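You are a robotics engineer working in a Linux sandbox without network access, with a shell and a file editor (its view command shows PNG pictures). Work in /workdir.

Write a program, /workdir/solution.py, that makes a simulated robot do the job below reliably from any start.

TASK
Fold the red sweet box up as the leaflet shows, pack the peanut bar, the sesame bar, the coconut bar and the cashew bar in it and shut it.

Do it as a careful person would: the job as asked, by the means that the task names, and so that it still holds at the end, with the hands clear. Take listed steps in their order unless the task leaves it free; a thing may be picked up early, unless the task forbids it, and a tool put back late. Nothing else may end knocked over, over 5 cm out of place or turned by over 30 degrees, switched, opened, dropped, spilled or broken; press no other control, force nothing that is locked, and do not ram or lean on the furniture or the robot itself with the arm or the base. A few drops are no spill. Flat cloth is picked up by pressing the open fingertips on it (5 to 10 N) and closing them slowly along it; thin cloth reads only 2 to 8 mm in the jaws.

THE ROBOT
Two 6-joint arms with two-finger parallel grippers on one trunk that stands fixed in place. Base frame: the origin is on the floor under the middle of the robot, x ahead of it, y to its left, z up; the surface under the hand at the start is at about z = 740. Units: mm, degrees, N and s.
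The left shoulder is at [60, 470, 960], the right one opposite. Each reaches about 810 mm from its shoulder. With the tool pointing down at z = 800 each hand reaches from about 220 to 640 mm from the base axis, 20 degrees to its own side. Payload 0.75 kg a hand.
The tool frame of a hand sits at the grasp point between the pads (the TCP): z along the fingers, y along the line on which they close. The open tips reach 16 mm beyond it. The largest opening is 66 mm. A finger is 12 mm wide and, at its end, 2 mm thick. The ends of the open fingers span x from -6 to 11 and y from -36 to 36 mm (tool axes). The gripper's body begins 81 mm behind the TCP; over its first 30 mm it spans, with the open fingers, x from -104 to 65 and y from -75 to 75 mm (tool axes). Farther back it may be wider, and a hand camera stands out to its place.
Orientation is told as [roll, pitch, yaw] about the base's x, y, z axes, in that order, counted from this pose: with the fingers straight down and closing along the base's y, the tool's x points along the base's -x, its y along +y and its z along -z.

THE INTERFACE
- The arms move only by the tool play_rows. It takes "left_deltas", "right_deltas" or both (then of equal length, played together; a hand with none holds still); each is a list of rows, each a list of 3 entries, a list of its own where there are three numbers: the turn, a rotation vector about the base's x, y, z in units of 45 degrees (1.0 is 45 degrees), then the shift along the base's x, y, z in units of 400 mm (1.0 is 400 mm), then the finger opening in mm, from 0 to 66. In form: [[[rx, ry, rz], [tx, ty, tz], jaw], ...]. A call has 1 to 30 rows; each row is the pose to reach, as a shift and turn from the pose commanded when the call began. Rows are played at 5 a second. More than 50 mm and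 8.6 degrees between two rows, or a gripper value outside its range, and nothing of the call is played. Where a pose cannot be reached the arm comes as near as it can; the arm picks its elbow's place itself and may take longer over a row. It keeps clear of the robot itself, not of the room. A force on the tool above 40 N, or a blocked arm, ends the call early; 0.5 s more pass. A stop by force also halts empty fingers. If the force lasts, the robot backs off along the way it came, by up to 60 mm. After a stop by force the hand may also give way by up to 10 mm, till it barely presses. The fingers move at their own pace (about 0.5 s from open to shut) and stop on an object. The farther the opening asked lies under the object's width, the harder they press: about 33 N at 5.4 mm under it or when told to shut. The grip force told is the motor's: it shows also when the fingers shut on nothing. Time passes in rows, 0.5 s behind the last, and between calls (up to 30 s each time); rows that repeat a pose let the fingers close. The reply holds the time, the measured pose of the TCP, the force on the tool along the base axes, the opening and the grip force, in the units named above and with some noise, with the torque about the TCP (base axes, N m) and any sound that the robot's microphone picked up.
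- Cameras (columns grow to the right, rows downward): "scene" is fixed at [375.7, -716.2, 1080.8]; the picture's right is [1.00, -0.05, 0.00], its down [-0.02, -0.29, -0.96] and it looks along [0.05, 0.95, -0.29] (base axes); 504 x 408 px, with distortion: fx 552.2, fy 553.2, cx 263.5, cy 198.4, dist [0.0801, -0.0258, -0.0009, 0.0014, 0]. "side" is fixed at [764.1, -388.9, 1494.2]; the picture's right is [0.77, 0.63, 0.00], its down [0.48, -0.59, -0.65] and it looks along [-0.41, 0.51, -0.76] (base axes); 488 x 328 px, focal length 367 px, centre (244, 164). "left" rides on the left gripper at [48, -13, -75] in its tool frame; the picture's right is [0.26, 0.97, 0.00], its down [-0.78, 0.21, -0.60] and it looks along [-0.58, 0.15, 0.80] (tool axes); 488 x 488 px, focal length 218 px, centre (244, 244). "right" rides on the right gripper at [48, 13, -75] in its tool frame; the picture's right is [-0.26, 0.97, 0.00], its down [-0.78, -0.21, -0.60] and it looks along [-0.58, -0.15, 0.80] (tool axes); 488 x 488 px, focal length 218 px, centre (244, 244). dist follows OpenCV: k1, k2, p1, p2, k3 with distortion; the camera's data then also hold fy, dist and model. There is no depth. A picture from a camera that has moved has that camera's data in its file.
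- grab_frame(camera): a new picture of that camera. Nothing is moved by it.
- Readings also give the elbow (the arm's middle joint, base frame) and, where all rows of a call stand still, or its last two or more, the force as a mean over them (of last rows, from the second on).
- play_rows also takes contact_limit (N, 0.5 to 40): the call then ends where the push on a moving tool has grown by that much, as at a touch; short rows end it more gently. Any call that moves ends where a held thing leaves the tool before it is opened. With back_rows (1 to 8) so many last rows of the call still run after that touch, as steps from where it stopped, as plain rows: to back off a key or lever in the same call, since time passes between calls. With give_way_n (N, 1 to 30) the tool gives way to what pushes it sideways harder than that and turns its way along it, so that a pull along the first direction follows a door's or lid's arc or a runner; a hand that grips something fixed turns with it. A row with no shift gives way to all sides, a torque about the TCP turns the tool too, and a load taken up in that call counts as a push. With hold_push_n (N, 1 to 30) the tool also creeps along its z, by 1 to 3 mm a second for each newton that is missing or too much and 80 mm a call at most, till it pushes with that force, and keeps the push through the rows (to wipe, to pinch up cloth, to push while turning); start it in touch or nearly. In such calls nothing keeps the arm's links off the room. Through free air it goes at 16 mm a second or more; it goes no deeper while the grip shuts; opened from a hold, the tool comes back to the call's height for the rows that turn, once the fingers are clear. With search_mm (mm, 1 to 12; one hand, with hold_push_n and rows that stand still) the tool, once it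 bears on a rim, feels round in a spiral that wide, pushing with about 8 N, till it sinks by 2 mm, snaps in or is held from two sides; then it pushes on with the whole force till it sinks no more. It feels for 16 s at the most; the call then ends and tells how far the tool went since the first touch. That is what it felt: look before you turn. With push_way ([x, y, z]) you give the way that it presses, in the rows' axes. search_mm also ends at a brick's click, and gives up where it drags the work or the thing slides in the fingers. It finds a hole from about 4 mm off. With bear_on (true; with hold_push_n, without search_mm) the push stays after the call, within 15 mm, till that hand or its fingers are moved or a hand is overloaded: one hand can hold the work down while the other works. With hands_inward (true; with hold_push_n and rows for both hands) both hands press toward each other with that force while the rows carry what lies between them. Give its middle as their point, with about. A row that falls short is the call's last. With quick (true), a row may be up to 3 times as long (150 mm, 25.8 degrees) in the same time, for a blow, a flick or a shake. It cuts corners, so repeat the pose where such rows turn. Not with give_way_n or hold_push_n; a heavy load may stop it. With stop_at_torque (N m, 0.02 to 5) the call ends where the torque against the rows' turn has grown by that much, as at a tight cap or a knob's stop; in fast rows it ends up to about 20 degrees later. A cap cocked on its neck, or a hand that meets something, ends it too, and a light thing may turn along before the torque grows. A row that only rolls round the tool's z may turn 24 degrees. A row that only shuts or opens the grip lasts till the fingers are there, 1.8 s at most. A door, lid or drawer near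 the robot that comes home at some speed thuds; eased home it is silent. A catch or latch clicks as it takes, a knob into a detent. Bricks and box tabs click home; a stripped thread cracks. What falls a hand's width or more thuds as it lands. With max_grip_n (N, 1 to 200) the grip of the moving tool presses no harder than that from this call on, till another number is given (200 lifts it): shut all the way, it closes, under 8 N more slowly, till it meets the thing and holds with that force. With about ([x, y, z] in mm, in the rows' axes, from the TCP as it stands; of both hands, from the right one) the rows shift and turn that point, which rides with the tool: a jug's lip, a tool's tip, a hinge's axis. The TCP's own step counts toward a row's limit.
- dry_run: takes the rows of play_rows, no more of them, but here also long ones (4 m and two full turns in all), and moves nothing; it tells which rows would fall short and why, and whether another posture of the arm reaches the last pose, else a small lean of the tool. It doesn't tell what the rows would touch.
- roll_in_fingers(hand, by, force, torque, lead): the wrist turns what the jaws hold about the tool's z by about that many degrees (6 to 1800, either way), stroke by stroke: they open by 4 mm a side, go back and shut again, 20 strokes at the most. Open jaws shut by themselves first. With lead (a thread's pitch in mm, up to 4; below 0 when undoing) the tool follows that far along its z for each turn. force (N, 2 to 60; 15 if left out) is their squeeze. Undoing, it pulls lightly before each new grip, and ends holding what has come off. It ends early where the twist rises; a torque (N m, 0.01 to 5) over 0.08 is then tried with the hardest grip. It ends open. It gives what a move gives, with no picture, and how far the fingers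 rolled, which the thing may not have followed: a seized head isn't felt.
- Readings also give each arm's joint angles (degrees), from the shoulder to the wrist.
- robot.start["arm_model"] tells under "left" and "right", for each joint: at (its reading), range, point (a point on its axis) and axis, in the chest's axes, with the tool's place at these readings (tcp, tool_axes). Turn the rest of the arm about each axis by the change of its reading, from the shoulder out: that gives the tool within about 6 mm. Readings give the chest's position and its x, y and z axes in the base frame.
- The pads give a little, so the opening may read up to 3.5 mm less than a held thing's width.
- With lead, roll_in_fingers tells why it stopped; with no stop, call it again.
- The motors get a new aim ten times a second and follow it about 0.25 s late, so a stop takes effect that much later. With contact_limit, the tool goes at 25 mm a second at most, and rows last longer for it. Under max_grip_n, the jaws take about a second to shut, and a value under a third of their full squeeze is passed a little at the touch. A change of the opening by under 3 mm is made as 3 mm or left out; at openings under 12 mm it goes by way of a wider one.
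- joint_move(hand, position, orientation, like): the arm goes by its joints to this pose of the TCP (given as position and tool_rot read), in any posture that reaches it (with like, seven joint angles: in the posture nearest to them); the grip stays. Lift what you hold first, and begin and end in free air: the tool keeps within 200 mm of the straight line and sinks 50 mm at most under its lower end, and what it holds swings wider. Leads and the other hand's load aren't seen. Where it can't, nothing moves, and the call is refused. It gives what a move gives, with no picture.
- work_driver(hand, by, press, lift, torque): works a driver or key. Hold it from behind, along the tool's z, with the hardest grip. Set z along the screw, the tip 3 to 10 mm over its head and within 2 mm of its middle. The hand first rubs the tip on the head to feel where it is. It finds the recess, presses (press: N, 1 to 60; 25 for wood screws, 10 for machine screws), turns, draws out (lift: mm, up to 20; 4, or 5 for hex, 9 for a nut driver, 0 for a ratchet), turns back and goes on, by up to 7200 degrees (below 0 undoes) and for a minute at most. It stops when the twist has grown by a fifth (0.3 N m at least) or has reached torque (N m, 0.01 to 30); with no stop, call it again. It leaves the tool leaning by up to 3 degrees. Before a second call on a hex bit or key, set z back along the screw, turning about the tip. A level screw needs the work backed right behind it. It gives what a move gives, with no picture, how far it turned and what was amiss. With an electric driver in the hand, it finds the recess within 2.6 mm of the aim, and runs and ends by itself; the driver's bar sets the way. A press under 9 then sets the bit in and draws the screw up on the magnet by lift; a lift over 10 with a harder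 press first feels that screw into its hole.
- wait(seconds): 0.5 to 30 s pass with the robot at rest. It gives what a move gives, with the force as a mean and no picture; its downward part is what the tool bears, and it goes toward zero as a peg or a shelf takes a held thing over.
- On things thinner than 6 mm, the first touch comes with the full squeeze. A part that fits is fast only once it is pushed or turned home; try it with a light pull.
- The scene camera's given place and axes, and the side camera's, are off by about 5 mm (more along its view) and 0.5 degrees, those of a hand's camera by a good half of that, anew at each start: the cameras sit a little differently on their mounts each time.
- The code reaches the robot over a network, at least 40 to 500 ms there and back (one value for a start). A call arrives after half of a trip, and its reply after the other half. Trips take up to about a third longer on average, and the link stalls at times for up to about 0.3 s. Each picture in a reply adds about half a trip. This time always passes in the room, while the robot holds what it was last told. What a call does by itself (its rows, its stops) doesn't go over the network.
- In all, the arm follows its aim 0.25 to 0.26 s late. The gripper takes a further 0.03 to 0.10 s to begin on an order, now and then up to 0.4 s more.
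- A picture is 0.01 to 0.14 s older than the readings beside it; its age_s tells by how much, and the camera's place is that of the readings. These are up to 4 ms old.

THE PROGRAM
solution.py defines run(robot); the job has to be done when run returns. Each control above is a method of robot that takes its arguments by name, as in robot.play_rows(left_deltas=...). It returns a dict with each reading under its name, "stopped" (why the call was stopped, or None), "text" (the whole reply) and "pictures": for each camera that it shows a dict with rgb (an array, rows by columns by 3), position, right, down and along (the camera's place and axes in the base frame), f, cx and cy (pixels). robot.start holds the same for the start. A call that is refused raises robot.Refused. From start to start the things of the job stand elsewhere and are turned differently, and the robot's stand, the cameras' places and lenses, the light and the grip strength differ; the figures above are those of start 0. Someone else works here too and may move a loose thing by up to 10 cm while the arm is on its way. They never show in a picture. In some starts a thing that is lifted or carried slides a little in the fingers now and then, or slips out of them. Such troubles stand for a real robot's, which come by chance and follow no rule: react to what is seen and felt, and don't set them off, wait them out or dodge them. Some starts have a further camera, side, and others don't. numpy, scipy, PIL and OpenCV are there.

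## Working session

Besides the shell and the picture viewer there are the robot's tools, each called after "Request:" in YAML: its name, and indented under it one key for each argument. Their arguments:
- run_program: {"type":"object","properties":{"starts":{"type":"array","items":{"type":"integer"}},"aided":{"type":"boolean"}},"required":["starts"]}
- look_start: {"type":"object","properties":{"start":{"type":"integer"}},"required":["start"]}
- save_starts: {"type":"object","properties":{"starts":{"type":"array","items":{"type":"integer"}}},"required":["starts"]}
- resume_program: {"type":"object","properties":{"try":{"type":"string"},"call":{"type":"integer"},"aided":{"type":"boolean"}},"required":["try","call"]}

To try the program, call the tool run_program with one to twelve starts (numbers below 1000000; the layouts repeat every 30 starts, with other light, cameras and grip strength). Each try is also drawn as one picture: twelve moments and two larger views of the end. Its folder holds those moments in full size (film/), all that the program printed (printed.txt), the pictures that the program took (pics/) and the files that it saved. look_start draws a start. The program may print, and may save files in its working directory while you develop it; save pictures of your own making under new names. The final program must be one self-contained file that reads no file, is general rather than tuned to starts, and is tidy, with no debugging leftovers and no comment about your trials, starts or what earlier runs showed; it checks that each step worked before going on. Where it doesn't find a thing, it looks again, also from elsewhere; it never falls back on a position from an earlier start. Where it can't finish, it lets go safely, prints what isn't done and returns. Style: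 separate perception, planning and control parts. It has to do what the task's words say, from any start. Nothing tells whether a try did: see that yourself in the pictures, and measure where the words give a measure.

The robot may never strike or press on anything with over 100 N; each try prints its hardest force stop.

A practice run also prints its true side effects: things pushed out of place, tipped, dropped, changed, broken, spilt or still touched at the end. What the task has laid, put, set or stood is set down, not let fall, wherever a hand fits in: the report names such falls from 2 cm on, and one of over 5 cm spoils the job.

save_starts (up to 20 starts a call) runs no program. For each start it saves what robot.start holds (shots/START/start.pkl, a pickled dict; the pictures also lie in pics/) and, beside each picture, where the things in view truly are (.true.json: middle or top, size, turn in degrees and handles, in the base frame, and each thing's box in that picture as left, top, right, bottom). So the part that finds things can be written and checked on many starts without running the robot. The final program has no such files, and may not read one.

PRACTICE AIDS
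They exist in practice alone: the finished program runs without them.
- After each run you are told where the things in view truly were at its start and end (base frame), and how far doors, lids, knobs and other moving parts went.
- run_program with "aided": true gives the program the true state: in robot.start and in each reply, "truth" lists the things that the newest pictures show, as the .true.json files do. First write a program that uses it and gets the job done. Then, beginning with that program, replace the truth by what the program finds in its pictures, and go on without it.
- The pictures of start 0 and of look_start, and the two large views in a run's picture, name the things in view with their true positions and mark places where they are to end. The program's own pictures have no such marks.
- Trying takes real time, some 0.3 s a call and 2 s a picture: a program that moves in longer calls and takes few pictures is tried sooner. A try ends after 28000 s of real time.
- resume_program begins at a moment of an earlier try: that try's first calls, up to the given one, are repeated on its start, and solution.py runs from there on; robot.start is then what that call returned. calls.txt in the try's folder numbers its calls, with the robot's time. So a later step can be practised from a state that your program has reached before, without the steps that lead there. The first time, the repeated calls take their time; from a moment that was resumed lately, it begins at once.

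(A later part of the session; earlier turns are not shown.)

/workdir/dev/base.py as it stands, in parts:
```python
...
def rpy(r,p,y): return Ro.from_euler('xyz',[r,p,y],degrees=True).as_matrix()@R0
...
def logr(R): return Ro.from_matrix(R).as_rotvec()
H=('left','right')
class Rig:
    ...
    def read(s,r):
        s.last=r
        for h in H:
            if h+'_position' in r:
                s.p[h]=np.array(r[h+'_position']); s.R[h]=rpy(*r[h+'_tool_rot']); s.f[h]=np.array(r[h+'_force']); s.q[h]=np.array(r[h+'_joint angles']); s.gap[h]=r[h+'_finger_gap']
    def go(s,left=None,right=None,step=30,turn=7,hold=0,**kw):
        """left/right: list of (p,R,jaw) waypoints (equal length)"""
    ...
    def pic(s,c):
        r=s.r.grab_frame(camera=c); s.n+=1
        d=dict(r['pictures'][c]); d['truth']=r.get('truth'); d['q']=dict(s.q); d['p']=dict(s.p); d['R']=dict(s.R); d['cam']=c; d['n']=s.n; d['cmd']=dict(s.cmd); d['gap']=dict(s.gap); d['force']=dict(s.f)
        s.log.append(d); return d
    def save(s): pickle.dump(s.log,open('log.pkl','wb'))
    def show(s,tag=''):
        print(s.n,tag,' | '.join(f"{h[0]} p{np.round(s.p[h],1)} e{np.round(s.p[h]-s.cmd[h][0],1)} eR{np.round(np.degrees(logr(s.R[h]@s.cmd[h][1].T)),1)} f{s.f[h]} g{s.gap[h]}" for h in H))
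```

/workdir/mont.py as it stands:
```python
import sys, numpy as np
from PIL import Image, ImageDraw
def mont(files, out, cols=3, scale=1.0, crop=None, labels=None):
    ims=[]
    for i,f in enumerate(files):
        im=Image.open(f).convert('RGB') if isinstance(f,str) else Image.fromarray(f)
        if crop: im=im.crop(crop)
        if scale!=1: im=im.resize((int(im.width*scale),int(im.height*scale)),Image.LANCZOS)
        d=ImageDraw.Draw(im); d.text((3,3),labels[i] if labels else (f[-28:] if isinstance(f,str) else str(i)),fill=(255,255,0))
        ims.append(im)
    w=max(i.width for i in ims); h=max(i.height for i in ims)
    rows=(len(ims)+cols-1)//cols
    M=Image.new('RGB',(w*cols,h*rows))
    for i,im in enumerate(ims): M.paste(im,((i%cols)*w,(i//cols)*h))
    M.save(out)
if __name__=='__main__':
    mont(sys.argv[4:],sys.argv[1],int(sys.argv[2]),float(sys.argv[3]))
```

View /workdir/tmp/a.png

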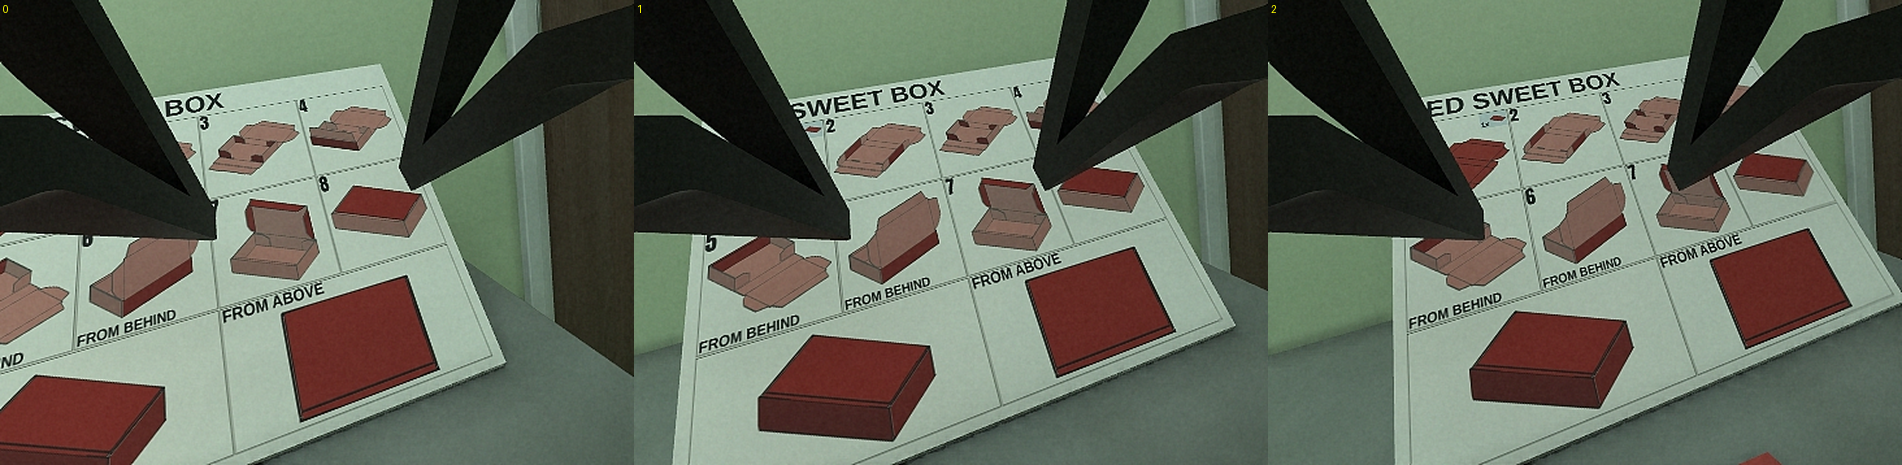

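View /workdir/tmp/b.png

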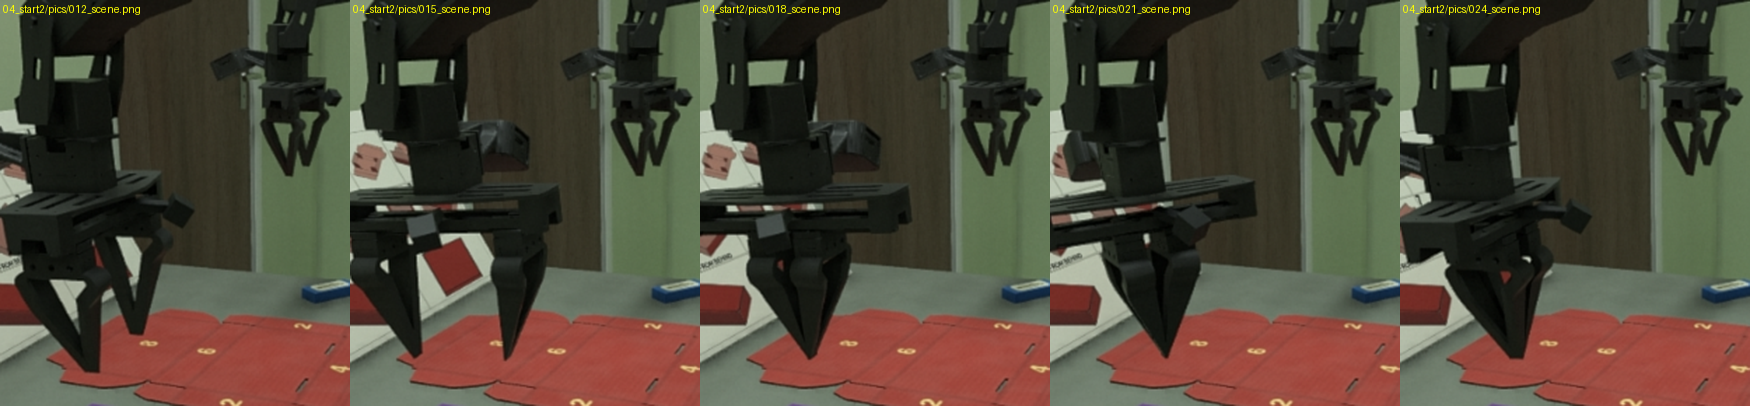

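```bash
cd /workdir; rm -f tmp/*.png; cat > dev/ortho.py <<'E'
import json,glob,numpy as np,cv2,pickle
def proj(c,P):
    R=np.array([c['right'],c['down'],c['along']]); X=(P-np.array(c['position']))@R.T
    x=X[...,0]/X[...,2]; y=X[...,1]/X[...,2]
    if c.get('dist') is not None:
        k1,k2,p1,p2,k3=c['dist']; r2=x*x+y*y; k=1+k1*r2+k2*r2*r2+k3*r2**3
        x,y=x*k+2*p1*x*y+p2*(r2+2*x*x), y*k+p1*(r2+2*y*y)+2*p2*x*y
    return np.stack([c['f']*x+c['cx'],c.get('fy',c['f'])*y+c['cy']],-1)
S=3
U,V=np.meshgrid(np.arange(-175*S,275*S)/S,np.arange(165*S,-165*S,-1)/S)
ims=[]
for s in range(40):
    d=pickle.load(open(f'shots/{s}/start.pkl','rb'))
    T={t['name']:t for t in json.load(open(f'shots/{s}/pics/000_side.true.json'))['things']}
    b=T['red sweet box']; a=np.radians(b['yaw']+90); c=b['centre']
    P=np.stack([c[0]+U*np.cos(a)-V*np.sin(a),c[1]+U*np.sin(a)+V*np.cos(a),U*0+742.6],-1)
    for cam in ('side','scene'):
        pc=d['pictures'][cam]; m=(proj(pc,P)-0.5).astype(np.float32)
        im=cv2.remap(pc['rgb'],m[...,0],m[...,1],cv2.INTER_CUBIC)
        if cam=='side': ims.append(im)
    if s<12: print(s,{k:(np.round(v['position']).tolist(),v['f'],v['rgb'].shape[:2],'dist' in v) for k,v in d['pictures'].items()})
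def red(im):
    f=im.astype(np.float32); return np.clip((f[...,0]-f[...,1])/(f[...,0]+f[...,1]+10)*3,0,1)
ref=np.median([red(i) for i in ims],0).astype(np.float32)
for it in range(2):
    out=[]
    for im in ims:
        W=np.eye(2,3,dtype=np.float32)
        try:
            cc,W=cv2.findTransformECC(cv2.resize(ref,None,fx=1/3,fy=1/3,interpolation=cv2.INTER_AREA),cv2.resize(red(im),None,fx=1/3,fy=1/3,interpolation=cv2.INTER_AREA),W,cv2.MOTION_AFFINE,(3,60,1e-5),None,5)
        except Exception as e: continue
        W[:,2]*=3
        if cc>0.9: out.append(cv2.warpAffine(im,W,im.shape[1::-1],flags=cv2.INTER_LINEAR|cv2.WARP_INVERSE_MAP))
    M=np.median(out,0).astype(np.uint8); ref=red(M); print(len(out))
M=cv2.convertScaleAbs(M,alpha=1.4)[...,::-1].copy()
for u in range(-160,280,20):
    for v in range(-160,161,20): cv2.circle(M,((u+175)*S,(165-v)*S),1,(255,255,255),-1)
    cv2.putText(M,str(u),((u+175)*S-12,12),0,0.4,(0,0,0))
for v in range(-160,161,20): cv2.putText(M,str(v),(0,(165-v)*S+4),0,0.4,(0,0,0))
cv2.imwrite('tmp/a.png',M)
E
python3 dev/ortho.py
```

```text
0 {'scene': ([376.0, -716.0, 1081.0], 552.2, (408, 504), True), 'right': ([298.0, -54.0, 1053.0], 217.5, (488, 488), False), 'left': ([291.0, 231.0, 1122.0], 217.5, (488, 488), False), 'side': ([764.0, -389.0, 1494.0], 367.3, (328, 488), False)}
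1 {'scene': ([104.0, 781.0, 1203.0], 489.8, (408, 504), True), 'right': ([298.0, -56.0, 1044.0], 217.5, (488, 488), False), 'left': ([309.0, 203.0, 1041.0], 217.5, (488, 488), False), 'side': ([739.0, 644.0, 1390.0], 391.4, (328, 488), False)}
2 {'scene': ([113.0, 774.0, 1091.0], 549.1, (408, 504), True), 'right': ([342.0, -134.0, 1050.0], 217.5, (488, 488), False), 'left': ([231.0, 59.0, 1141.0], 217.5, (488, 488), False), 'side': ([691.0, 665.0, 1857.0], 450.6, (328, 488), False)}
3 {'scene': ([152.0, -700.0, 1029.0], 532.6, (408, 504), True), 'right': ([302.0, -29.0, 1042.0], 217.5, (488, 488), False), 'left': ([365.0, 262.0, 1089.0], 217.5, (488, 488), False), 'side': ([14.0, 1011.0, 1467.0], 450.6, (328, 488), False)}
4 {'scene': ([141.0, 837.0, 1264.0], 522.8, (408, 504), True), 'right': ([294.0, -70.0, 1074.0], 217.5, (488, 488), False), 'left': ([319.0, 186.0, 1120.0], 217.5, (488, 488), False), 'side': ([694.0, -825.0, 1688.0], 450.6, (328, 488), False)}
5 {'scene': ([-10.0, 1044.0, 1165.0], 556.5, (408, 504), True), 'right': ([274.0, -131.0, 1090.0], 217.5, (488, 488), False), 'left': ([316.0, 191.0, 1121.0], 217.5, (488, 488), False), 'side': ([148.0, -668.0, 1345.0], 381.2, (328, 488), False)}
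6 {'scene': ([59.0, 937.0, 1073.0], 415.6, (408, 504), True), 'right': ([303.0, -25.0, 1068.0], 217.5, (488, 488), False), 'left': ([290.0, 284.0, 1079.0], 217.5, (488, 488), False), 'side': ([107.0, 971.0, 1764.0], 450.6, (328, 488), False)}
7 {'scene': ([209.0, 888.0, 1162.0], 530.1, (408, 504), True), 'right': ([304.0, -9.0, 1058.0], 217.5, (488, 488), False), 'left': ([315.0, 304.0, 1047.0], 217.5, (488, 488), False), 'side': ([-198.0, -608.0, 1707.0], 450.6, (328, 488), False)}
8 {'scene': ([116.0, -721.0, 1087.0], 446.7, (408, 504), True), 'right': ([302.0, -28.0, 1104.0], 217.5, (488, 488), False), 'left': ([398.0, 298.0, 1062.0], 217.5, (488, 488), False), 'side': ([594.0, -403.0, 1571.0], 333.0, (328, 488), False)}
9 {'scene': ([258.0, -676.0, 1083.0], 532.6, (408, 504), True), 'right': ([240.0, -12.0, 1147.0], 217.5, (488, 488), False), 'left': ([294.0, 372.0, 1119.0], 217.5, (488, 488), False), 'side': ([630.0, 584.0, 1602.0], 386.2, (328, 488), False)}
10 {'scene': ([117.0, -781.0, 1092.0], 502.7, (408, 504), True), 'right': ([323.0, -175.0, 1053.0], 217.5, (488, 488), False), 'left': ([278.0, 127.0, 1102.0], 217.5, (488, 488), False), 'side': ([93.0, 705.0, 1389.0], 354.0, (328, 488), False)}
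11 {'scene': ([102.0, -659.0, 1180.0], 517.5, (408, 504), True), 'right': ([300.0, -44.0, 1067.0], 217.5, (488, 488), False), 'left': ([289.0, 235.0, 1131.0], 217.5, (488, 488), False), 'side': ([-380.0, -667.0, 2113.0], 450.6, (328, 488), False)}
30
30
```

View /workdir/tmp/a.png

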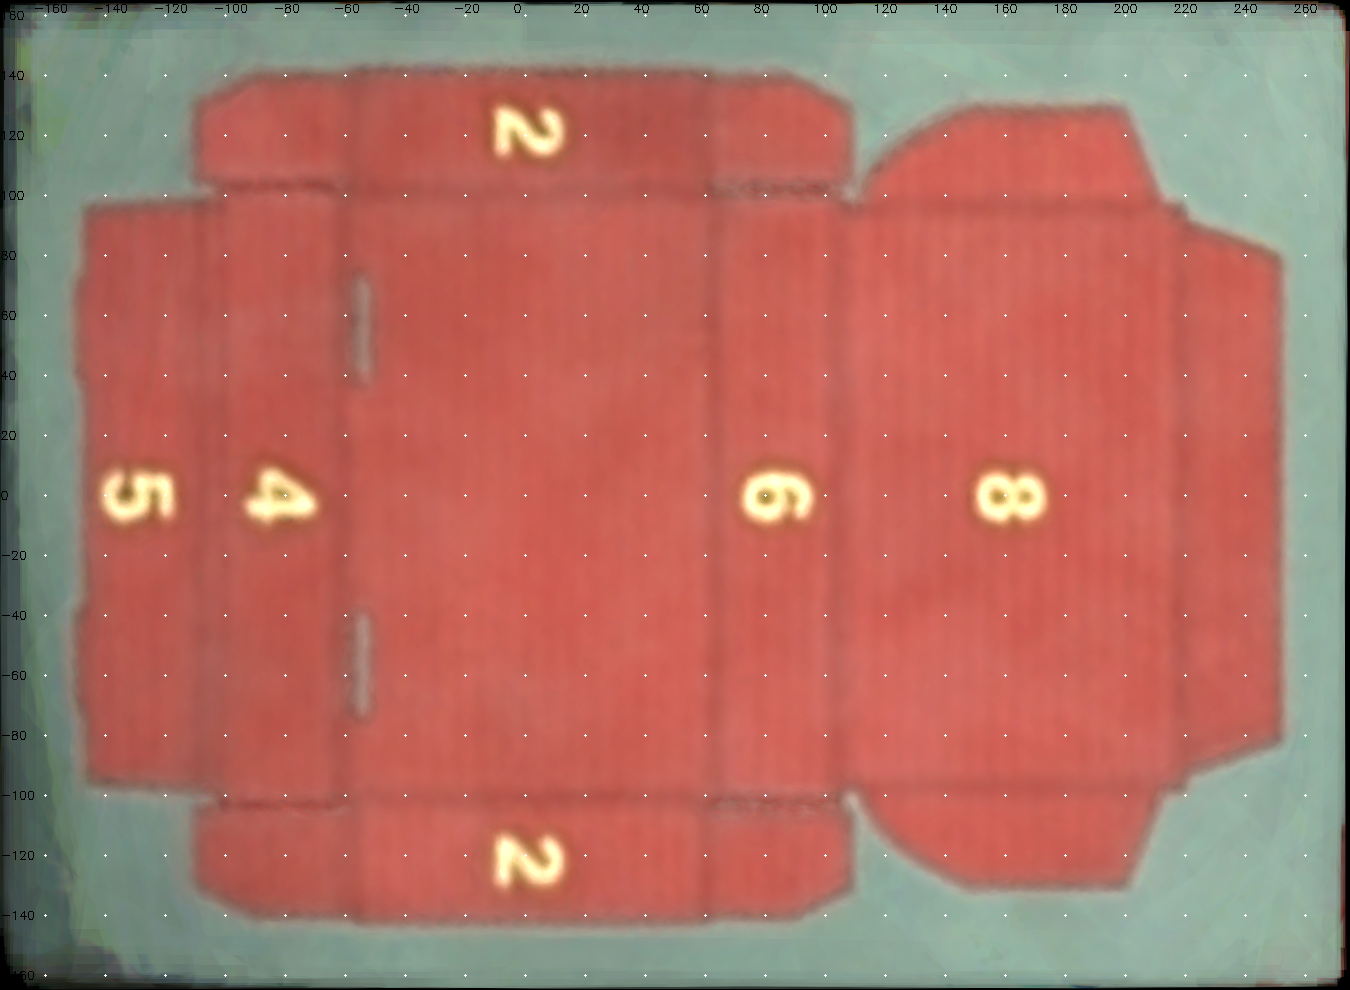

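```bash
cd /workdir; cat >> dev/base.py <<'E'
def tr(r):
    T={t['name'].replace('red sweet box','').strip():t for t in r.get('truth') or []}
    s=' '.join(f"{''.join(w[0] for w in n.split())}:{t['now']:.0f}" for n,t in T.items() if 'now' in t and abs(t['now'])>0.5)
    if '' in T: s+=f" box{T['']['centre']} y{T['']['yaw']+90} t{T['']['tilt']}"
    return s
E
cat > dev/e2.py <<'E'
def run(robot):
    g=Rig(robot)
    RL=rpy(-30,0,0); RR=rpy(45,0,0)
    tl=RL@np.array([0,0,16]); t=RR@np.array([0,-33,16])
    g.go(left=(np.array([380,30,800])-tl,RL,0), right=(np.array([377,-185,800])-t,RR,66),hold=1); g.show()
    g.pic('left'); g.pic('right')
    g.go(left=(np.array([380,30,765])-tl,RL,0), right=(np.array([377,-185,765])-t,RR,66),hold=1); g.show()
    g.pic('left'); g.pic('right'); g.pic('side')
    for z in range(756,730,-4):
        r=g.go(left=(np.array([380,30,z])-tl,RL,0), right=(np.array([377,-185,z])-t,RR,66),hold=1); g.show(tr(r)); print('    tipz',g.p['left'][2]+tl[2],g.p['right'][2]+t[2])
    g.pic('right')
    for y in range(-175,-150,5):
        r=g.go(right=(np.array([377,y,738])-t,RR,66),hold=1); g.show(tr(r))
    g.pic('right')
    for a in (10,20,30,45,60,75,90,105):
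        r=g.go(right=(np.array([377,-123-32*np.cos(np.radians(a)),738+32*np.sin(np.radians(a))])-t,RR,66),hold=1); g.show(tr(r))
        if a in (20,45,90): print(tr(g.pic('right')))
    r=g.go(right=(np.array([377,-185,800])-t,RR,66),hold=1); g.show(tr(r))
    print(tr(g.pic('right'))); print(tr(g.pic('side'))); g.pic('scene')
    g.save()
E
cat dev/base.py dev/e2.py > solution.py
```

```text
(no output)
```

Request:
run_program:
  starts: [2]
  aided: true

```text
start 2: the program ran to its end; ended at 33 s after 36 calls; force stops 0; side effects: sweet box is still touched; picture: runs/005_start2/film.png
truly, at the start (base frame, mm): red sweet box middle [380.0, -21.0, 741.0], turned -91.0 degrees; peanut bar middle [338.0, 253.0, 748.0], turned -105.0 degrees; red sweet box inside top [381.0, -21.0, 743.0], turned -91.0 degrees; sesame bar middle [489.0, 209.0, 748.0], turned 85.0 degrees; coconut bar middle [281.0, -263.0, 748.0], turned 62.0 degrees; cashew bar middle [376.0, -287.0, 748.0], turned 52.0 degrees; red sweet box right side middle [377.0, -144.0, 741.0], turned to 0.0 degrees (shut 90.0, open 0.0); red sweet box right back ear middle [459.0, -145.0, 741.0], turned to 0.0 degrees (shut 90.0, open 0.0); red sweet box right front ear middle [292.0, -141.0, 741.0], turned to -0.0 degrees (shut 90.0, open 0.0); red sweet box back wall middle [463.0, -24.0, 741.0], turned to -0.0 degrees (shut 90.0, open 0.0); red sweet box right lid wing middle [541.0, -138.0, 741.0], turned to 0.0 degrees (shut 90.0, open 0.0); red sweet box front wall middle [296.0, -19.0, 741.0], turned to -0.0 degrees (shut 90.0, open 0.0); red sweet box wall top middle [273.0, -19.0, 741.0], turned to -0.0 degrees (shut 90.0, open 0.0); red sweet box inner wall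 middle [249.0, -18.0, 741.0], turned to 0.0 degrees (shut 90.0, open 0.0); red sweet box lid middle [541.0, -26.0, 741.0], turned to -0.0 degrees (shut 90.0, open 0.0); red sweet box left front ear middle [298.0, 103.0, 741.0], turned to -0.0 degrees (shut 90.0, open 0.0)
truly, at the end (base frame, mm): red sweet box middle [382.0, -20.0, 741.0], turned -91.0 degrees; peanut bar middle [338.0, 253.0, 748.0], turned -105.0 degrees; red sweet box inside top [384.0, -20.0, 743.0], turned -91.0 degrees; sesame bar middle [489.0, 209.0, 748.0], turned 85.0 degrees; coconut bar middle [281.0, -263.0, 748.0], turned 62.0 degrees; cashew bar middle [376.0, -287.0, 748.0], turned 52.0 degrees; red sweet box left side middle [385.0, 102.0, 742.0], turned to 0.0 degrees (shut 90.0, open 0.0); red sweet box right side middle [379.0, -142.0, 742.0], turned to 0.4 degrees (shut 90.0, open 0.0); red sweet box left back ear middle [467.0, 100.0, 742.0], turned to 0.0 degrees (shut 90.0, open 0.0); red sweet box left front ear middle [300.0, 104.0, 742.0], turned to 0.0 degrees (shut 90.0, open 0.0); red sweet box front wall middle [299.0, -18.0, 742.0], turned to 0.0 degrees (shut 90.0, open 0.0); red sweet box back wall middle [465.0, -22.0, 742.0], turned to 0.0 degrees (shut 90.0, open 0.0); red sweet box right front ear middle [294.0, -140.0, 742.0], turned to 0.0 degrees (shut 90.0, open 0.0); red sweet box wall top middle [275.0, -17.0, 742.0], turned to -0.0 degrees (shut 90.0, open 0.0); red sweet box right back ear middle [462.0, -144.0, 742.0], turned to 0.0 degrees (shut 90.0, open 0.0); red sweet box inner wall middle [252.0, -17.0, 742.0], turned to -0.0 degrees (shut 90.0, open 0.0)
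truly, parts that move: red sweet box right side turns from 90 (shut) to 0 (open) degrees: 0 at the start, 0 to 0.4 on the way, 0.4 at the end; red sweet box right back ear turns from 90 (shut) to 0 (open) degrees: 0 at the start, 0 to 0 on the way, 0 at the end; red sweet box right front ear turns from 90 (shut) to 0 (open) degrees: -0 at the start, -0 to -0 on the way, 0 at the end; red sweet box back wall turns from 90 (shut) to 0 (open) degrees: -0 at the start, -0 to -0 on the way, 0 at the end; red sweet box right lid wing turns from 90 (shut) to 0 (open) degrees: 0 at the start, 0 to 0 on the way, 0 at the end; red sweet box front wall turns from 90 (shut) to 0 (open) degrees: -0 at the start, -0 to -0 on the way, 0 at the end; red sweet box wall top turns from 90 (shut) to 0 (open) degrees: -0 at the start, -0 to -0 on the way, -0 at the end; red sweet box inner wall turns from 90 (shut) to 0 (open) degrees: 0 at the start, 0 to 0 on the way, -0 at the end
-7.3 -10.8   9.1] g65.8
19  box[380.0, -22.0, 741.0] y-1.0 t0 l p[378.9  40.  755.2] e[-1.1  2.   9.3] eR[-0.8 -0.2  0.3] f[-5.   8.1 11.8] g0.0 | r p[ 382.8 -161.8  778. ] e[  5.8 -13.8   5.4] eR[ 0.3  0.2 -2.5] f[ -7.4 -12.2   9.4] g65.9
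20  box[382.0, -20.0, 741.0] y-1.0 t0 l p[380.3  40.9 755. ] e[0.3 2.9 9.1] eR[-0.8 -0.2  0.5] f[-3.9  6.2 12.2] g0.0 | r p[ 387.3 -159.2  778.1] e[ 10.3 -16.2   5.5] eR[ 0.3 -0.1 -2.9] f[ -6.7 -14.1  12.2] g65.9
22  box[382.0, -20.0, 741.0] y-1.0 t0 l p[380.3  41.  754.9] e[0.3 3.  9. ] eR[-0.8 -0.3  0.5] f[-4.1  6.1 12.6] g0.0 | r p[ 386.8 -159.   778.1] e[  9.8 -16.5  -0.1] eR[ 0.   0.2 -2.9] f[ 0.1 -9.1  0.6] g65.9
23  box[382.0, -20.0, 741.0] y-1.0 t0 l p[380.3  41.  754.9] e[0.3 3.  9. ] eR[-0.8 -0.3  0.5] f[-3.9  6.2 14. ] g0.0 | r p[ 383.7 -158.3  777.9] e[  6.7 -17.3  -5.7] eR[-0.5  0.8 -2.6] f[ 4.7 -5.7 -6.1] g65.9
 box[382.0, -20.0, 741.0] y-1.0 t0
25  box[382.0, -20.0, 741.0] y-1.0 t0 l p[380.4  41.  754.9] e[0.4 3.  9. ] eR[-0.8 -0.3  0.5] f[-4.8  6.7 13.2] g0.0 | r p[ 381.6 -157.6  778.5] e[  4.6 -18.9 -10.1] eR[-1.   1.3 -2.7] f[ 1.3 -7.5 -9. ] g65.9
26  box[382.0, -20.0, 741.0] y-1.0 t0 l p[380.4  40.8 755. ] e[0.4 2.8 9.1] eR[-0.9 -0.3  0.6] f[-2.1  6.3 12.1] g0.0 | r p[ 369.3 -137.5  786.7] e[-7.7 -3.9 -8.6] eR[-0.7  1.2 -0.3] f[ 0.4 -0.2 -6.6] g65.9
 box[382.0, -20.0, 741.0] y-1.0 t0
28  box[382.0, -20.0, 741.0] y-1.0 t0 l p[380.4  40.7 755. ] e[0.4 2.7 9.1] eR[-0.9 -0.3  0.6] f[-3.2  5.  12. ] g0.0 | r p[ 370.8 -131.2  793.5] e[-6.2 -4.2 -6.9] eR[-0.4  1.5 -0.7] f[ 0.1 -1.2 -7.8] g65.9
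29  box[382.0, -20.0, 741.0] y-1.0 t0 l p[380.5  40.7 755. ] e[0.5 2.7 9.1] eR[-0.9 -0.3  0.6] f[-2.6  5.7 11.9] g0.0 | r p[ 371.1 -123.8  796.8] e[-5.9 -4.5 -6.8] eR[-0.4  1.4 -0.7] f[-0.8  0.4 -7.2] g65.9
30  box[382.0, -20.0, 741.0] y-1.0 t0 l p[380.5  40.6 755. ] e[0.5 2.6 9.1] eR[-0.9 -0.3  0.6] f[-2.7  5.1 11.9] g0.0 | r p[ 370.9 -115.1  799.9] e[-6.1 -4.1 -4.7] eR[-0.3  1.1 -0.7] f[-1.  -0.9 -4.2] g65.9
 box[382.0, -20.0, 741.0] y-1.0 t0
32  box[382.0, -20.0, 741.0] y-1.0 t0 l p[380.5  40.6 755. ] e[0.5 2.6 9.1] eR[-0.9 -0.3  0.6] f[-3.9  5.4 12.5] g0.0 | r p[ 372.2 -105.5  804.7] e[-4.8 -2.8  1.1] eR[ 0.1  0.3 -0.4] f[-4.8 -4.5  2.7] g65.9
33  box[382.0, -20.0, 741.0] y-1.0 t0 l p[380.6  40.5 755. ] e[0.6 2.5 9.1] eR[-0.9 -0.3  0.6] f[-3.2  5.1 11.7] g0.0 | r p[ 375.1 -172.4  829.7] e[-1.9  0.6 -4.9] eR[ 0.   0.8 -0.9] f[ 7.7  4.7 -8.1] g65.9
 box[382.0, -20.0, 741.0] y-1.0 t0
 box[382.0, -20.0, 741.0] y-1.0 t0
```

```bash
cd /workdir; d=$(ls -d runs/* | tail -1); cut -c1-260 $d/printed.txt | head -32; rm -f tmp/*.png; python3 mont.py tmp/a.png 4 0.8 $(ls $d/pics/*right.png | tail -n +3) $(ls $d/pics/*scene.png | tail -1)
```

```text
1  l p[378.9  40.4 817.8] e[-1.1  2.4  3.9] eR[-0.4 -0.1  0.2] f[-0.6  1.1  2.8] g0.0 | r p[ 377.6 -171.   841.3] e[0.6 2.  6.7] eR[ 0.3 -0.5 -0.9] f[1.5 0.9 3.8] g65.9
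4  l p[379.4  39.9 783.5] e[-0.6  1.9  4.6] eR[-0.5 -0.2  0.3] f[ 0.8 -0.5  4.3] g0.0 | r p[ 375.4 -172.4  807.5] e[-1.6  0.6  7.9] eR[ 0.5 -0.2 -0.7] f[1.4 0.2 3.8] g65.9
8  box[380.0, -21.0, 741.0] y-1.0 t0 l p[378.5  41.1 772.3] e[-1.5  3.1  2.4] eR[-0.1 -0.   0.3] f[-2.4  3.1  4.1] g0.0 | r p[ 373.9 -172.8  796.9] e[-3.1  0.2  6.3] eR[ 0.4 -0.  -0.6] f[-2.3 -0.7  4.3] g65.9
    tipz 758.4435935394489 762.2517677218591
9  box[380.0, -21.0, 741.0] y-1.0 t0 l p[378.2  40.7 768.8] e[-1.8  2.7  2.9] eR[-0.2 -0.   0.2] f[-2.1  1.6  4.1] g0.0 | r p[ 373.6 -173.3  792.6] e[-3.4 -0.3  6. ] eR[ 0.4  0.1 -0.6] f[-3.2 -1.6  4.2] g65.9
    tipz 754.9435935394489 757.9517677218591
10  box[380.0, -21.0, 741.0] y-1.0 t0 l p[378.   41.  763.9] e[-2.  3.  2.] eR[-0.3 -0.   0.3] f[-1.9  2.   4.6] g0.0 | r p[ 373.5 -173.3  788.1] e[-3.5 -0.3  5.5] eR[ 0.4  0.1 -0.6] f[-2.2 -1.6  4.5] g65.9
    tipz 750.0435935394489 753.4517677218591
11  box[380.0, -21.0, 741.0] y-1.0 t0 l p[378.8  40.5 761. ] e[-1.2  2.5  3.1] eR[-0.4 -0.2  0.2] f[ 0.1 -0.3  4.3] g0.0 | r p[ 373.1 -173.5  784.5] e[-3.9 -0.5  5.9] eR[ 0.4  0.1 -0.6] f[-2.3 -2.1  5.6] g65.9
    tipz 747.143593539449 749.8517677218592
12  box[380.0, -21.0, 741.0] y-1.0 t0 l p[378.3  41.  757.7] e[-1.7  3.   3.8] eR[-0.4 -0.2  0.4] f[-0.1  0.8  4.1] g0.0 | r p[ 372.7 -173.8  779.9] e[-4.3 -0.8  5.3] eR[ 0.3  0.2 -0.7] f[-3.7 -2.5  5. ] g65.9
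    tipz 743.843593539449 745.2517677218591
13  box[380.0, -22.0, 741.0] y-1.0 t0 l p[378.3  40.7 755.6] e[-1.7  2.7  5.7] eR[-0.5 -0.2  0.4] f[-0.4  1.4  6.7] g0.0 | r p[ 372.8 -174.4  777.7] e[-4.2 -1.4  7.1] eR[ 0.3  0.4 -0.9] f[-9.5 -5.8 12.9] g65.3
    tipz 741.743593539449 743.0517677218593
14  box[380.0, -22.0, 741.0] y-1.0 t0 l p[378.7  40.7 754.9] e[-1.3  2.7  9. ] eR[-0.7 -0.2  0.3] f[-5.5  7.4 13.3] g0.0 | r p[ 373.5 -174.8  777.2] e[-3.5 -1.8 10.6] eR[ 0.9  1.1 -1.5] f[-13.4 -12.4  24.4] g64.2
    tipz 741.0435935394489 742.5517677218593
16  box[380.0, -22.0, 741.0] y-1.0 t0 l p[378.7  40.5 754.9] e[-1.3  2.5  9. ] eR[-0.7 -0.2  0.3] f[-5.5  7.4 12.8] g0.0 | r p[ 376.1 -172.5  778. ] e[-0.9 -9.5  5.4] eR[ 0.4  1.6 -2.5] f[-11.4 -14.6  14.5] g65.4
17  box[380.0, -22.0, 741.0] y-1.0 t0 l p[378.7  40.3 755. ] e[-1.3  2.3  9.1] eR[-0.8 -0.2  0.3] f[-5.6  7.7 12.4] g0.0 | r p[ 379.1 -168.2  778.1] e[  2.1 -10.2   5.5] eR[ 0.5  0.7 -2.1] f[ -6.9 -11.9  12.3] g65.8
18  box[380.0, -22.0, 741.0] y-1.0 t0 l p[378.8  40.2 755. ] e[-1.2  2.2  9.1] eR[-0.8 -0.2  0.3] f[-5.7  6.1 13. ] g0.0 | r p[ 380.4 -165.2  778. ] e[  3.4 -12.2   5.4] eR[ 0.5  0.6 -2.3] f[ -7.3 -10.8   9.1] g65.8
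19  box[380.0, -22.0, 741.0] y-1.0 t0 l p[378.9  40.  755.2] e[-1.1  2.   9.3] eR[-0.8 -0.2  0.3] f[-5.   8.1 11.8] g0.0 | r p[ 382.8 -161.8  778. ] e[  5.8 -13.8   5.4] eR[ 0.3  0.2 -2.5] f[ -7.4 -12.2   9.4] g65.9
20  box[382.0, -20.0, 741.0] y-1.0 t0 l p[380.3  40.9 755. ] e[0.3 2.9 9.1] eR[-0.8 -0.2  0.5] f[-3.9  6.2 12.2] g0.0 | r p[ 387.3 -159.2  778.1] e[ 10.3 -16.2   5.5] eR[ 0.3 -0.1 -2.9] f[ -6.7 -14.1  12.2] g65.9
22  box[382.0, -20.0, 741.0] y-1.0 t0 l p[380.3  41.  754.9] e[0.3 3.  9. ] eR[-0.8 -0.3  0.5] f[-4.1  6.1 12.6] g0.0 | r p[ 386.8 -159.   778.1] e[  9.8 -16.5  -0.1] eR[ 0.   0.2 -2.9] f[ 0.1 -9.1  0.6] g65.9
23  box[382.0, -20.0, 741.0] y-1.0 t0 l p[380.3  41.  754.9] e[0.3 3.  9. ] eR[-0.8 -0.3  0.5] f[-3.9  6.2 14. ] g0.0 | r p[ 383.7 -158.3  777.9] e[  6.7 -17.3  -5.7] eR[-0.5  0.8 -2.6] f[ 4.7 -5.7 -6.1] g65.9
 box[382.0, -20.0, 741.0] y-1.0 t0
25  box[382.0, -20.0, 741.0] y-1.0 t0 l p[380.4  41.  754.9] e[0.4 3.  9. ] eR[-0.8 -0.3  0.5] f[-4.8  6.7 13.2] g0.0 | r p[ 381.6 -157.6  778.5] e[  4.6 -18.9 -10.1] eR[-1.   1.3 -2.7] f[ 1.3 -7.5 -9. ] g65.9
26  box[382.0, -20.0, 741.0] y-1.0 t0 l p[380.4  40.8 755. ] e[0.4 2.8 9.1] eR[-0.9 -0.3  0.6] f[-2.1  6.3 12.1] g0.0 | r p[ 369.3 -137.5  786.7] e[-7.7 -3.9 -8.6] eR[-0.7  1.2 -0.3] f[ 0.4 -0.2 -6.6] g65.9
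 box[382.0, -20.0, 741.0] y-1.0 t0
28  box[382.0, -20.0, 741.0] y-1.0 t0 l p[380.4  40.7 755. ] e[0.4 2.7 9.1] eR[-0.9 -0.3  0.6] f[-3.2  5.  12. ] g0.0 | r p[ 370.8 -131.2  793.5] e[-6.2 -4.2 -6.9] eR[-0.4  1.5 -0.7] f[ 0.1 -1.2 -7.8] g65.9
29  box[382.0, -20.0, 741.0] y-1.0 t0 l p[380.5  40.7 755. ] e[0.5 2.7 9.1] eR[-0.9 -0.3  0.6] f[-2.6  5.7 11.9] g0.0 | r p[ 371.1 -123.8  796.8] e[-5.9 -4.5 -6.8] eR[-0.4  1.4 -0.7] f[-0.8  0.4 -7.2] g65.9
30  box[382.0, -20.0, 741.0] y-1.0 t0 l p[380.5  40.6 755. ] e[0.5 2.6 9.1] eR[-0.9 -0.3  0.6] f[-2.7  5.1 11.9] g0.0 | r p[ 370.9 -115.1  799.9] e[-6.1 -4.1 -4.7] eR[-0.3  1.1 -0.7] f[-1.  -0.9 -4.2] g65.9
 box[382.0, -20.0, 741.0] y-1.0 t0
32  box[382.0, -20.0, 741.0] y-1.0 t0 l p[380.5  40.6 755. ] e[0.5 2.6 9.1] eR[-0.9 -0.3  0.6] f[-3.9  5.4 12.5] g0.0 | r p[ 372.2 -105.5  804.7] e[-4.8 -2.8  1.1] eR[ 0.1  0.3 -0.4] f[-4.8 -4.5  2.7] g65.9
```

View /workdir/tmp/a.png

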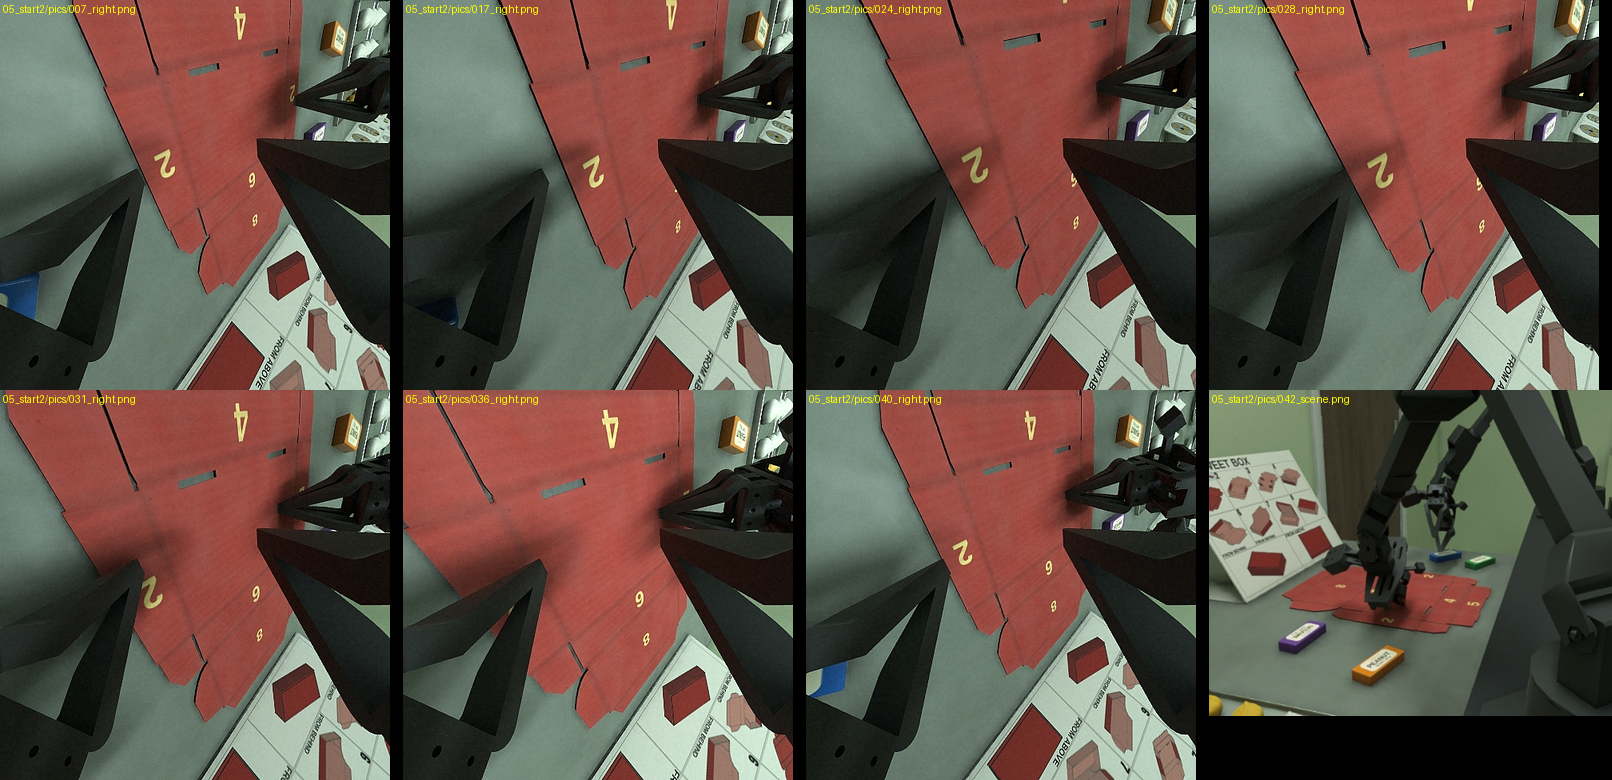

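```bash
cd /workdir; cat > dev/kin.py <<'E'
class Chain:
    """Forward and inverse kinematics of one arm, from the robot's own description."""
    def __init__(s,model,chest):
        k=[0,1,3,4,5,6]
        s.at=np.radians(np.array(model['at'])[k]); s.range=np.radians(np.array(model['range'])[k])
        s.point=np.array(model['point'])[k]+chest; a=np.array(model['axis'])[k]; s.axis=a/np.linalg.norm(a,axis=1)[:,None]
        s.tcp=np.array(model['tcp'])+chest; u,_,v=np.linalg.svd(np.array(model['tool_axes']).T); s.tool=u@v
    def frames(s,q):
        R=np.eye(3); t=np.zeros(3); P=[]; A=[]
        for r,p,a in zip(Ro.from_rotvec(s.axis*(q-s.at)[:,None]).as_matrix(),s.point,s.axis):
            P.append(R@p+t); A.append(R@a); t=t+R@(p-r@p); R=R@r
        return R@s.tcp+t,R@s.tool,np.array(P),np.array(A)
    def fk(s,q): return s.frames(q)[:2]
    def jac(s,q):
        p,R,P,A=s.frames(q); return np.vstack([np.cross(A,p-P).T,A.T])
    def ik(s,p,R,q):
        q=q.copy(); W=np.array([1,1,1,200,200,200.])
        for _ in range(60):
            p1,R1,P,A=s.frames(q); e=np.r_[p-p1,logr(R@R1.T)]*W
            if np.abs(e).max()<0.01: break
            J=np.vstack([np.cross(A,p1-P).T,A.T])*W[:,None]
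            d=np.linalg.solve(J.T@J+4*np.eye(6),J.T@e); q=np.clip(q+d*min(1,0.3/np.abs(d).max()),*s.range.T)
        return q,np.linalg.norm(e)
E
cat > dev/e3.py <<'E'
def run(robot):
    g=Rig(robot); rs=np.random.RandomState(int(robot.start['left_position'][0]))
    C={h:Chain(robot.start['arm_model'][h],np.array(robot.start['chest position'])) for h in H}
    b=[t for t in robot.start['truth'] if t['name']=='red sweet box'][0]['centre']
    rec=[]
    def note(): rec.append(dict(cmd=dict(g.cmd),q=dict(g.q),p=dict(g.p),R=dict(g.R),last={k:v for k,v in g.last.items() if k not in('pictures','truth','text')}))
    note()
    for h,sg in (('left',1),('right',-1)):
        o='right' if h=='left' else 'left'
        g.go(**{o:([330,-sg*330,950],rpy(0,0,0),66)}); note()
        n=0
        while n<16:
            p=np.array([b[0]+rs.uniform(-60,60),b[1]+sg*rs.uniform(0,170),rs.uniform(815,900)]); R=rpy(-sg*rs.uniform(-10,55),rs.uniform(-30,15),rs.uniform(-50,50))
            q,e=C[h].ik(p,R,np.radians(g.q[h][[0,1,3,4,5,6]]))
            if e>0.1 or not 0.3<q[2]<2.6 or q[4]<0.35: continue
            n+=1
            g.go(**{h:(p,R,66 if n%4 else 0)},hold=1); note(); g.pic(h)
            if n%2==0:
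                for k in range(4):
                    p=p+rs.randn(3)*4; g.go(**{h:(p,R,None)},hold=rs.choice([0,3])); note()
    g.save(); pickle.dump((robot.start['arm_model'],rec),open('rec.pkl','wb'))
E
sed -i "s/    def show(s,tag=''):/    def show(s,tag=''):/; s/^H=('left','right')/H=('left','right')\ndef print(*a):\n    open('out.txt','a').write(' '.join(str(x) for x in a)+'\\\\n')/" dev/base.py; sed -n 6,11p dev/base.py; cat dev/base.py dev/kin.py dev/e3.py > solution.py
```

```text
def logr(R): return Ro.from_matrix(R).as_rotvec()
H=('left','right')
def print(*a):
    open('out.txt','a').write(' '.join(str(x) for x in a)+'\n')
class Rig:
    def __init__(s,robot,state=None):
```

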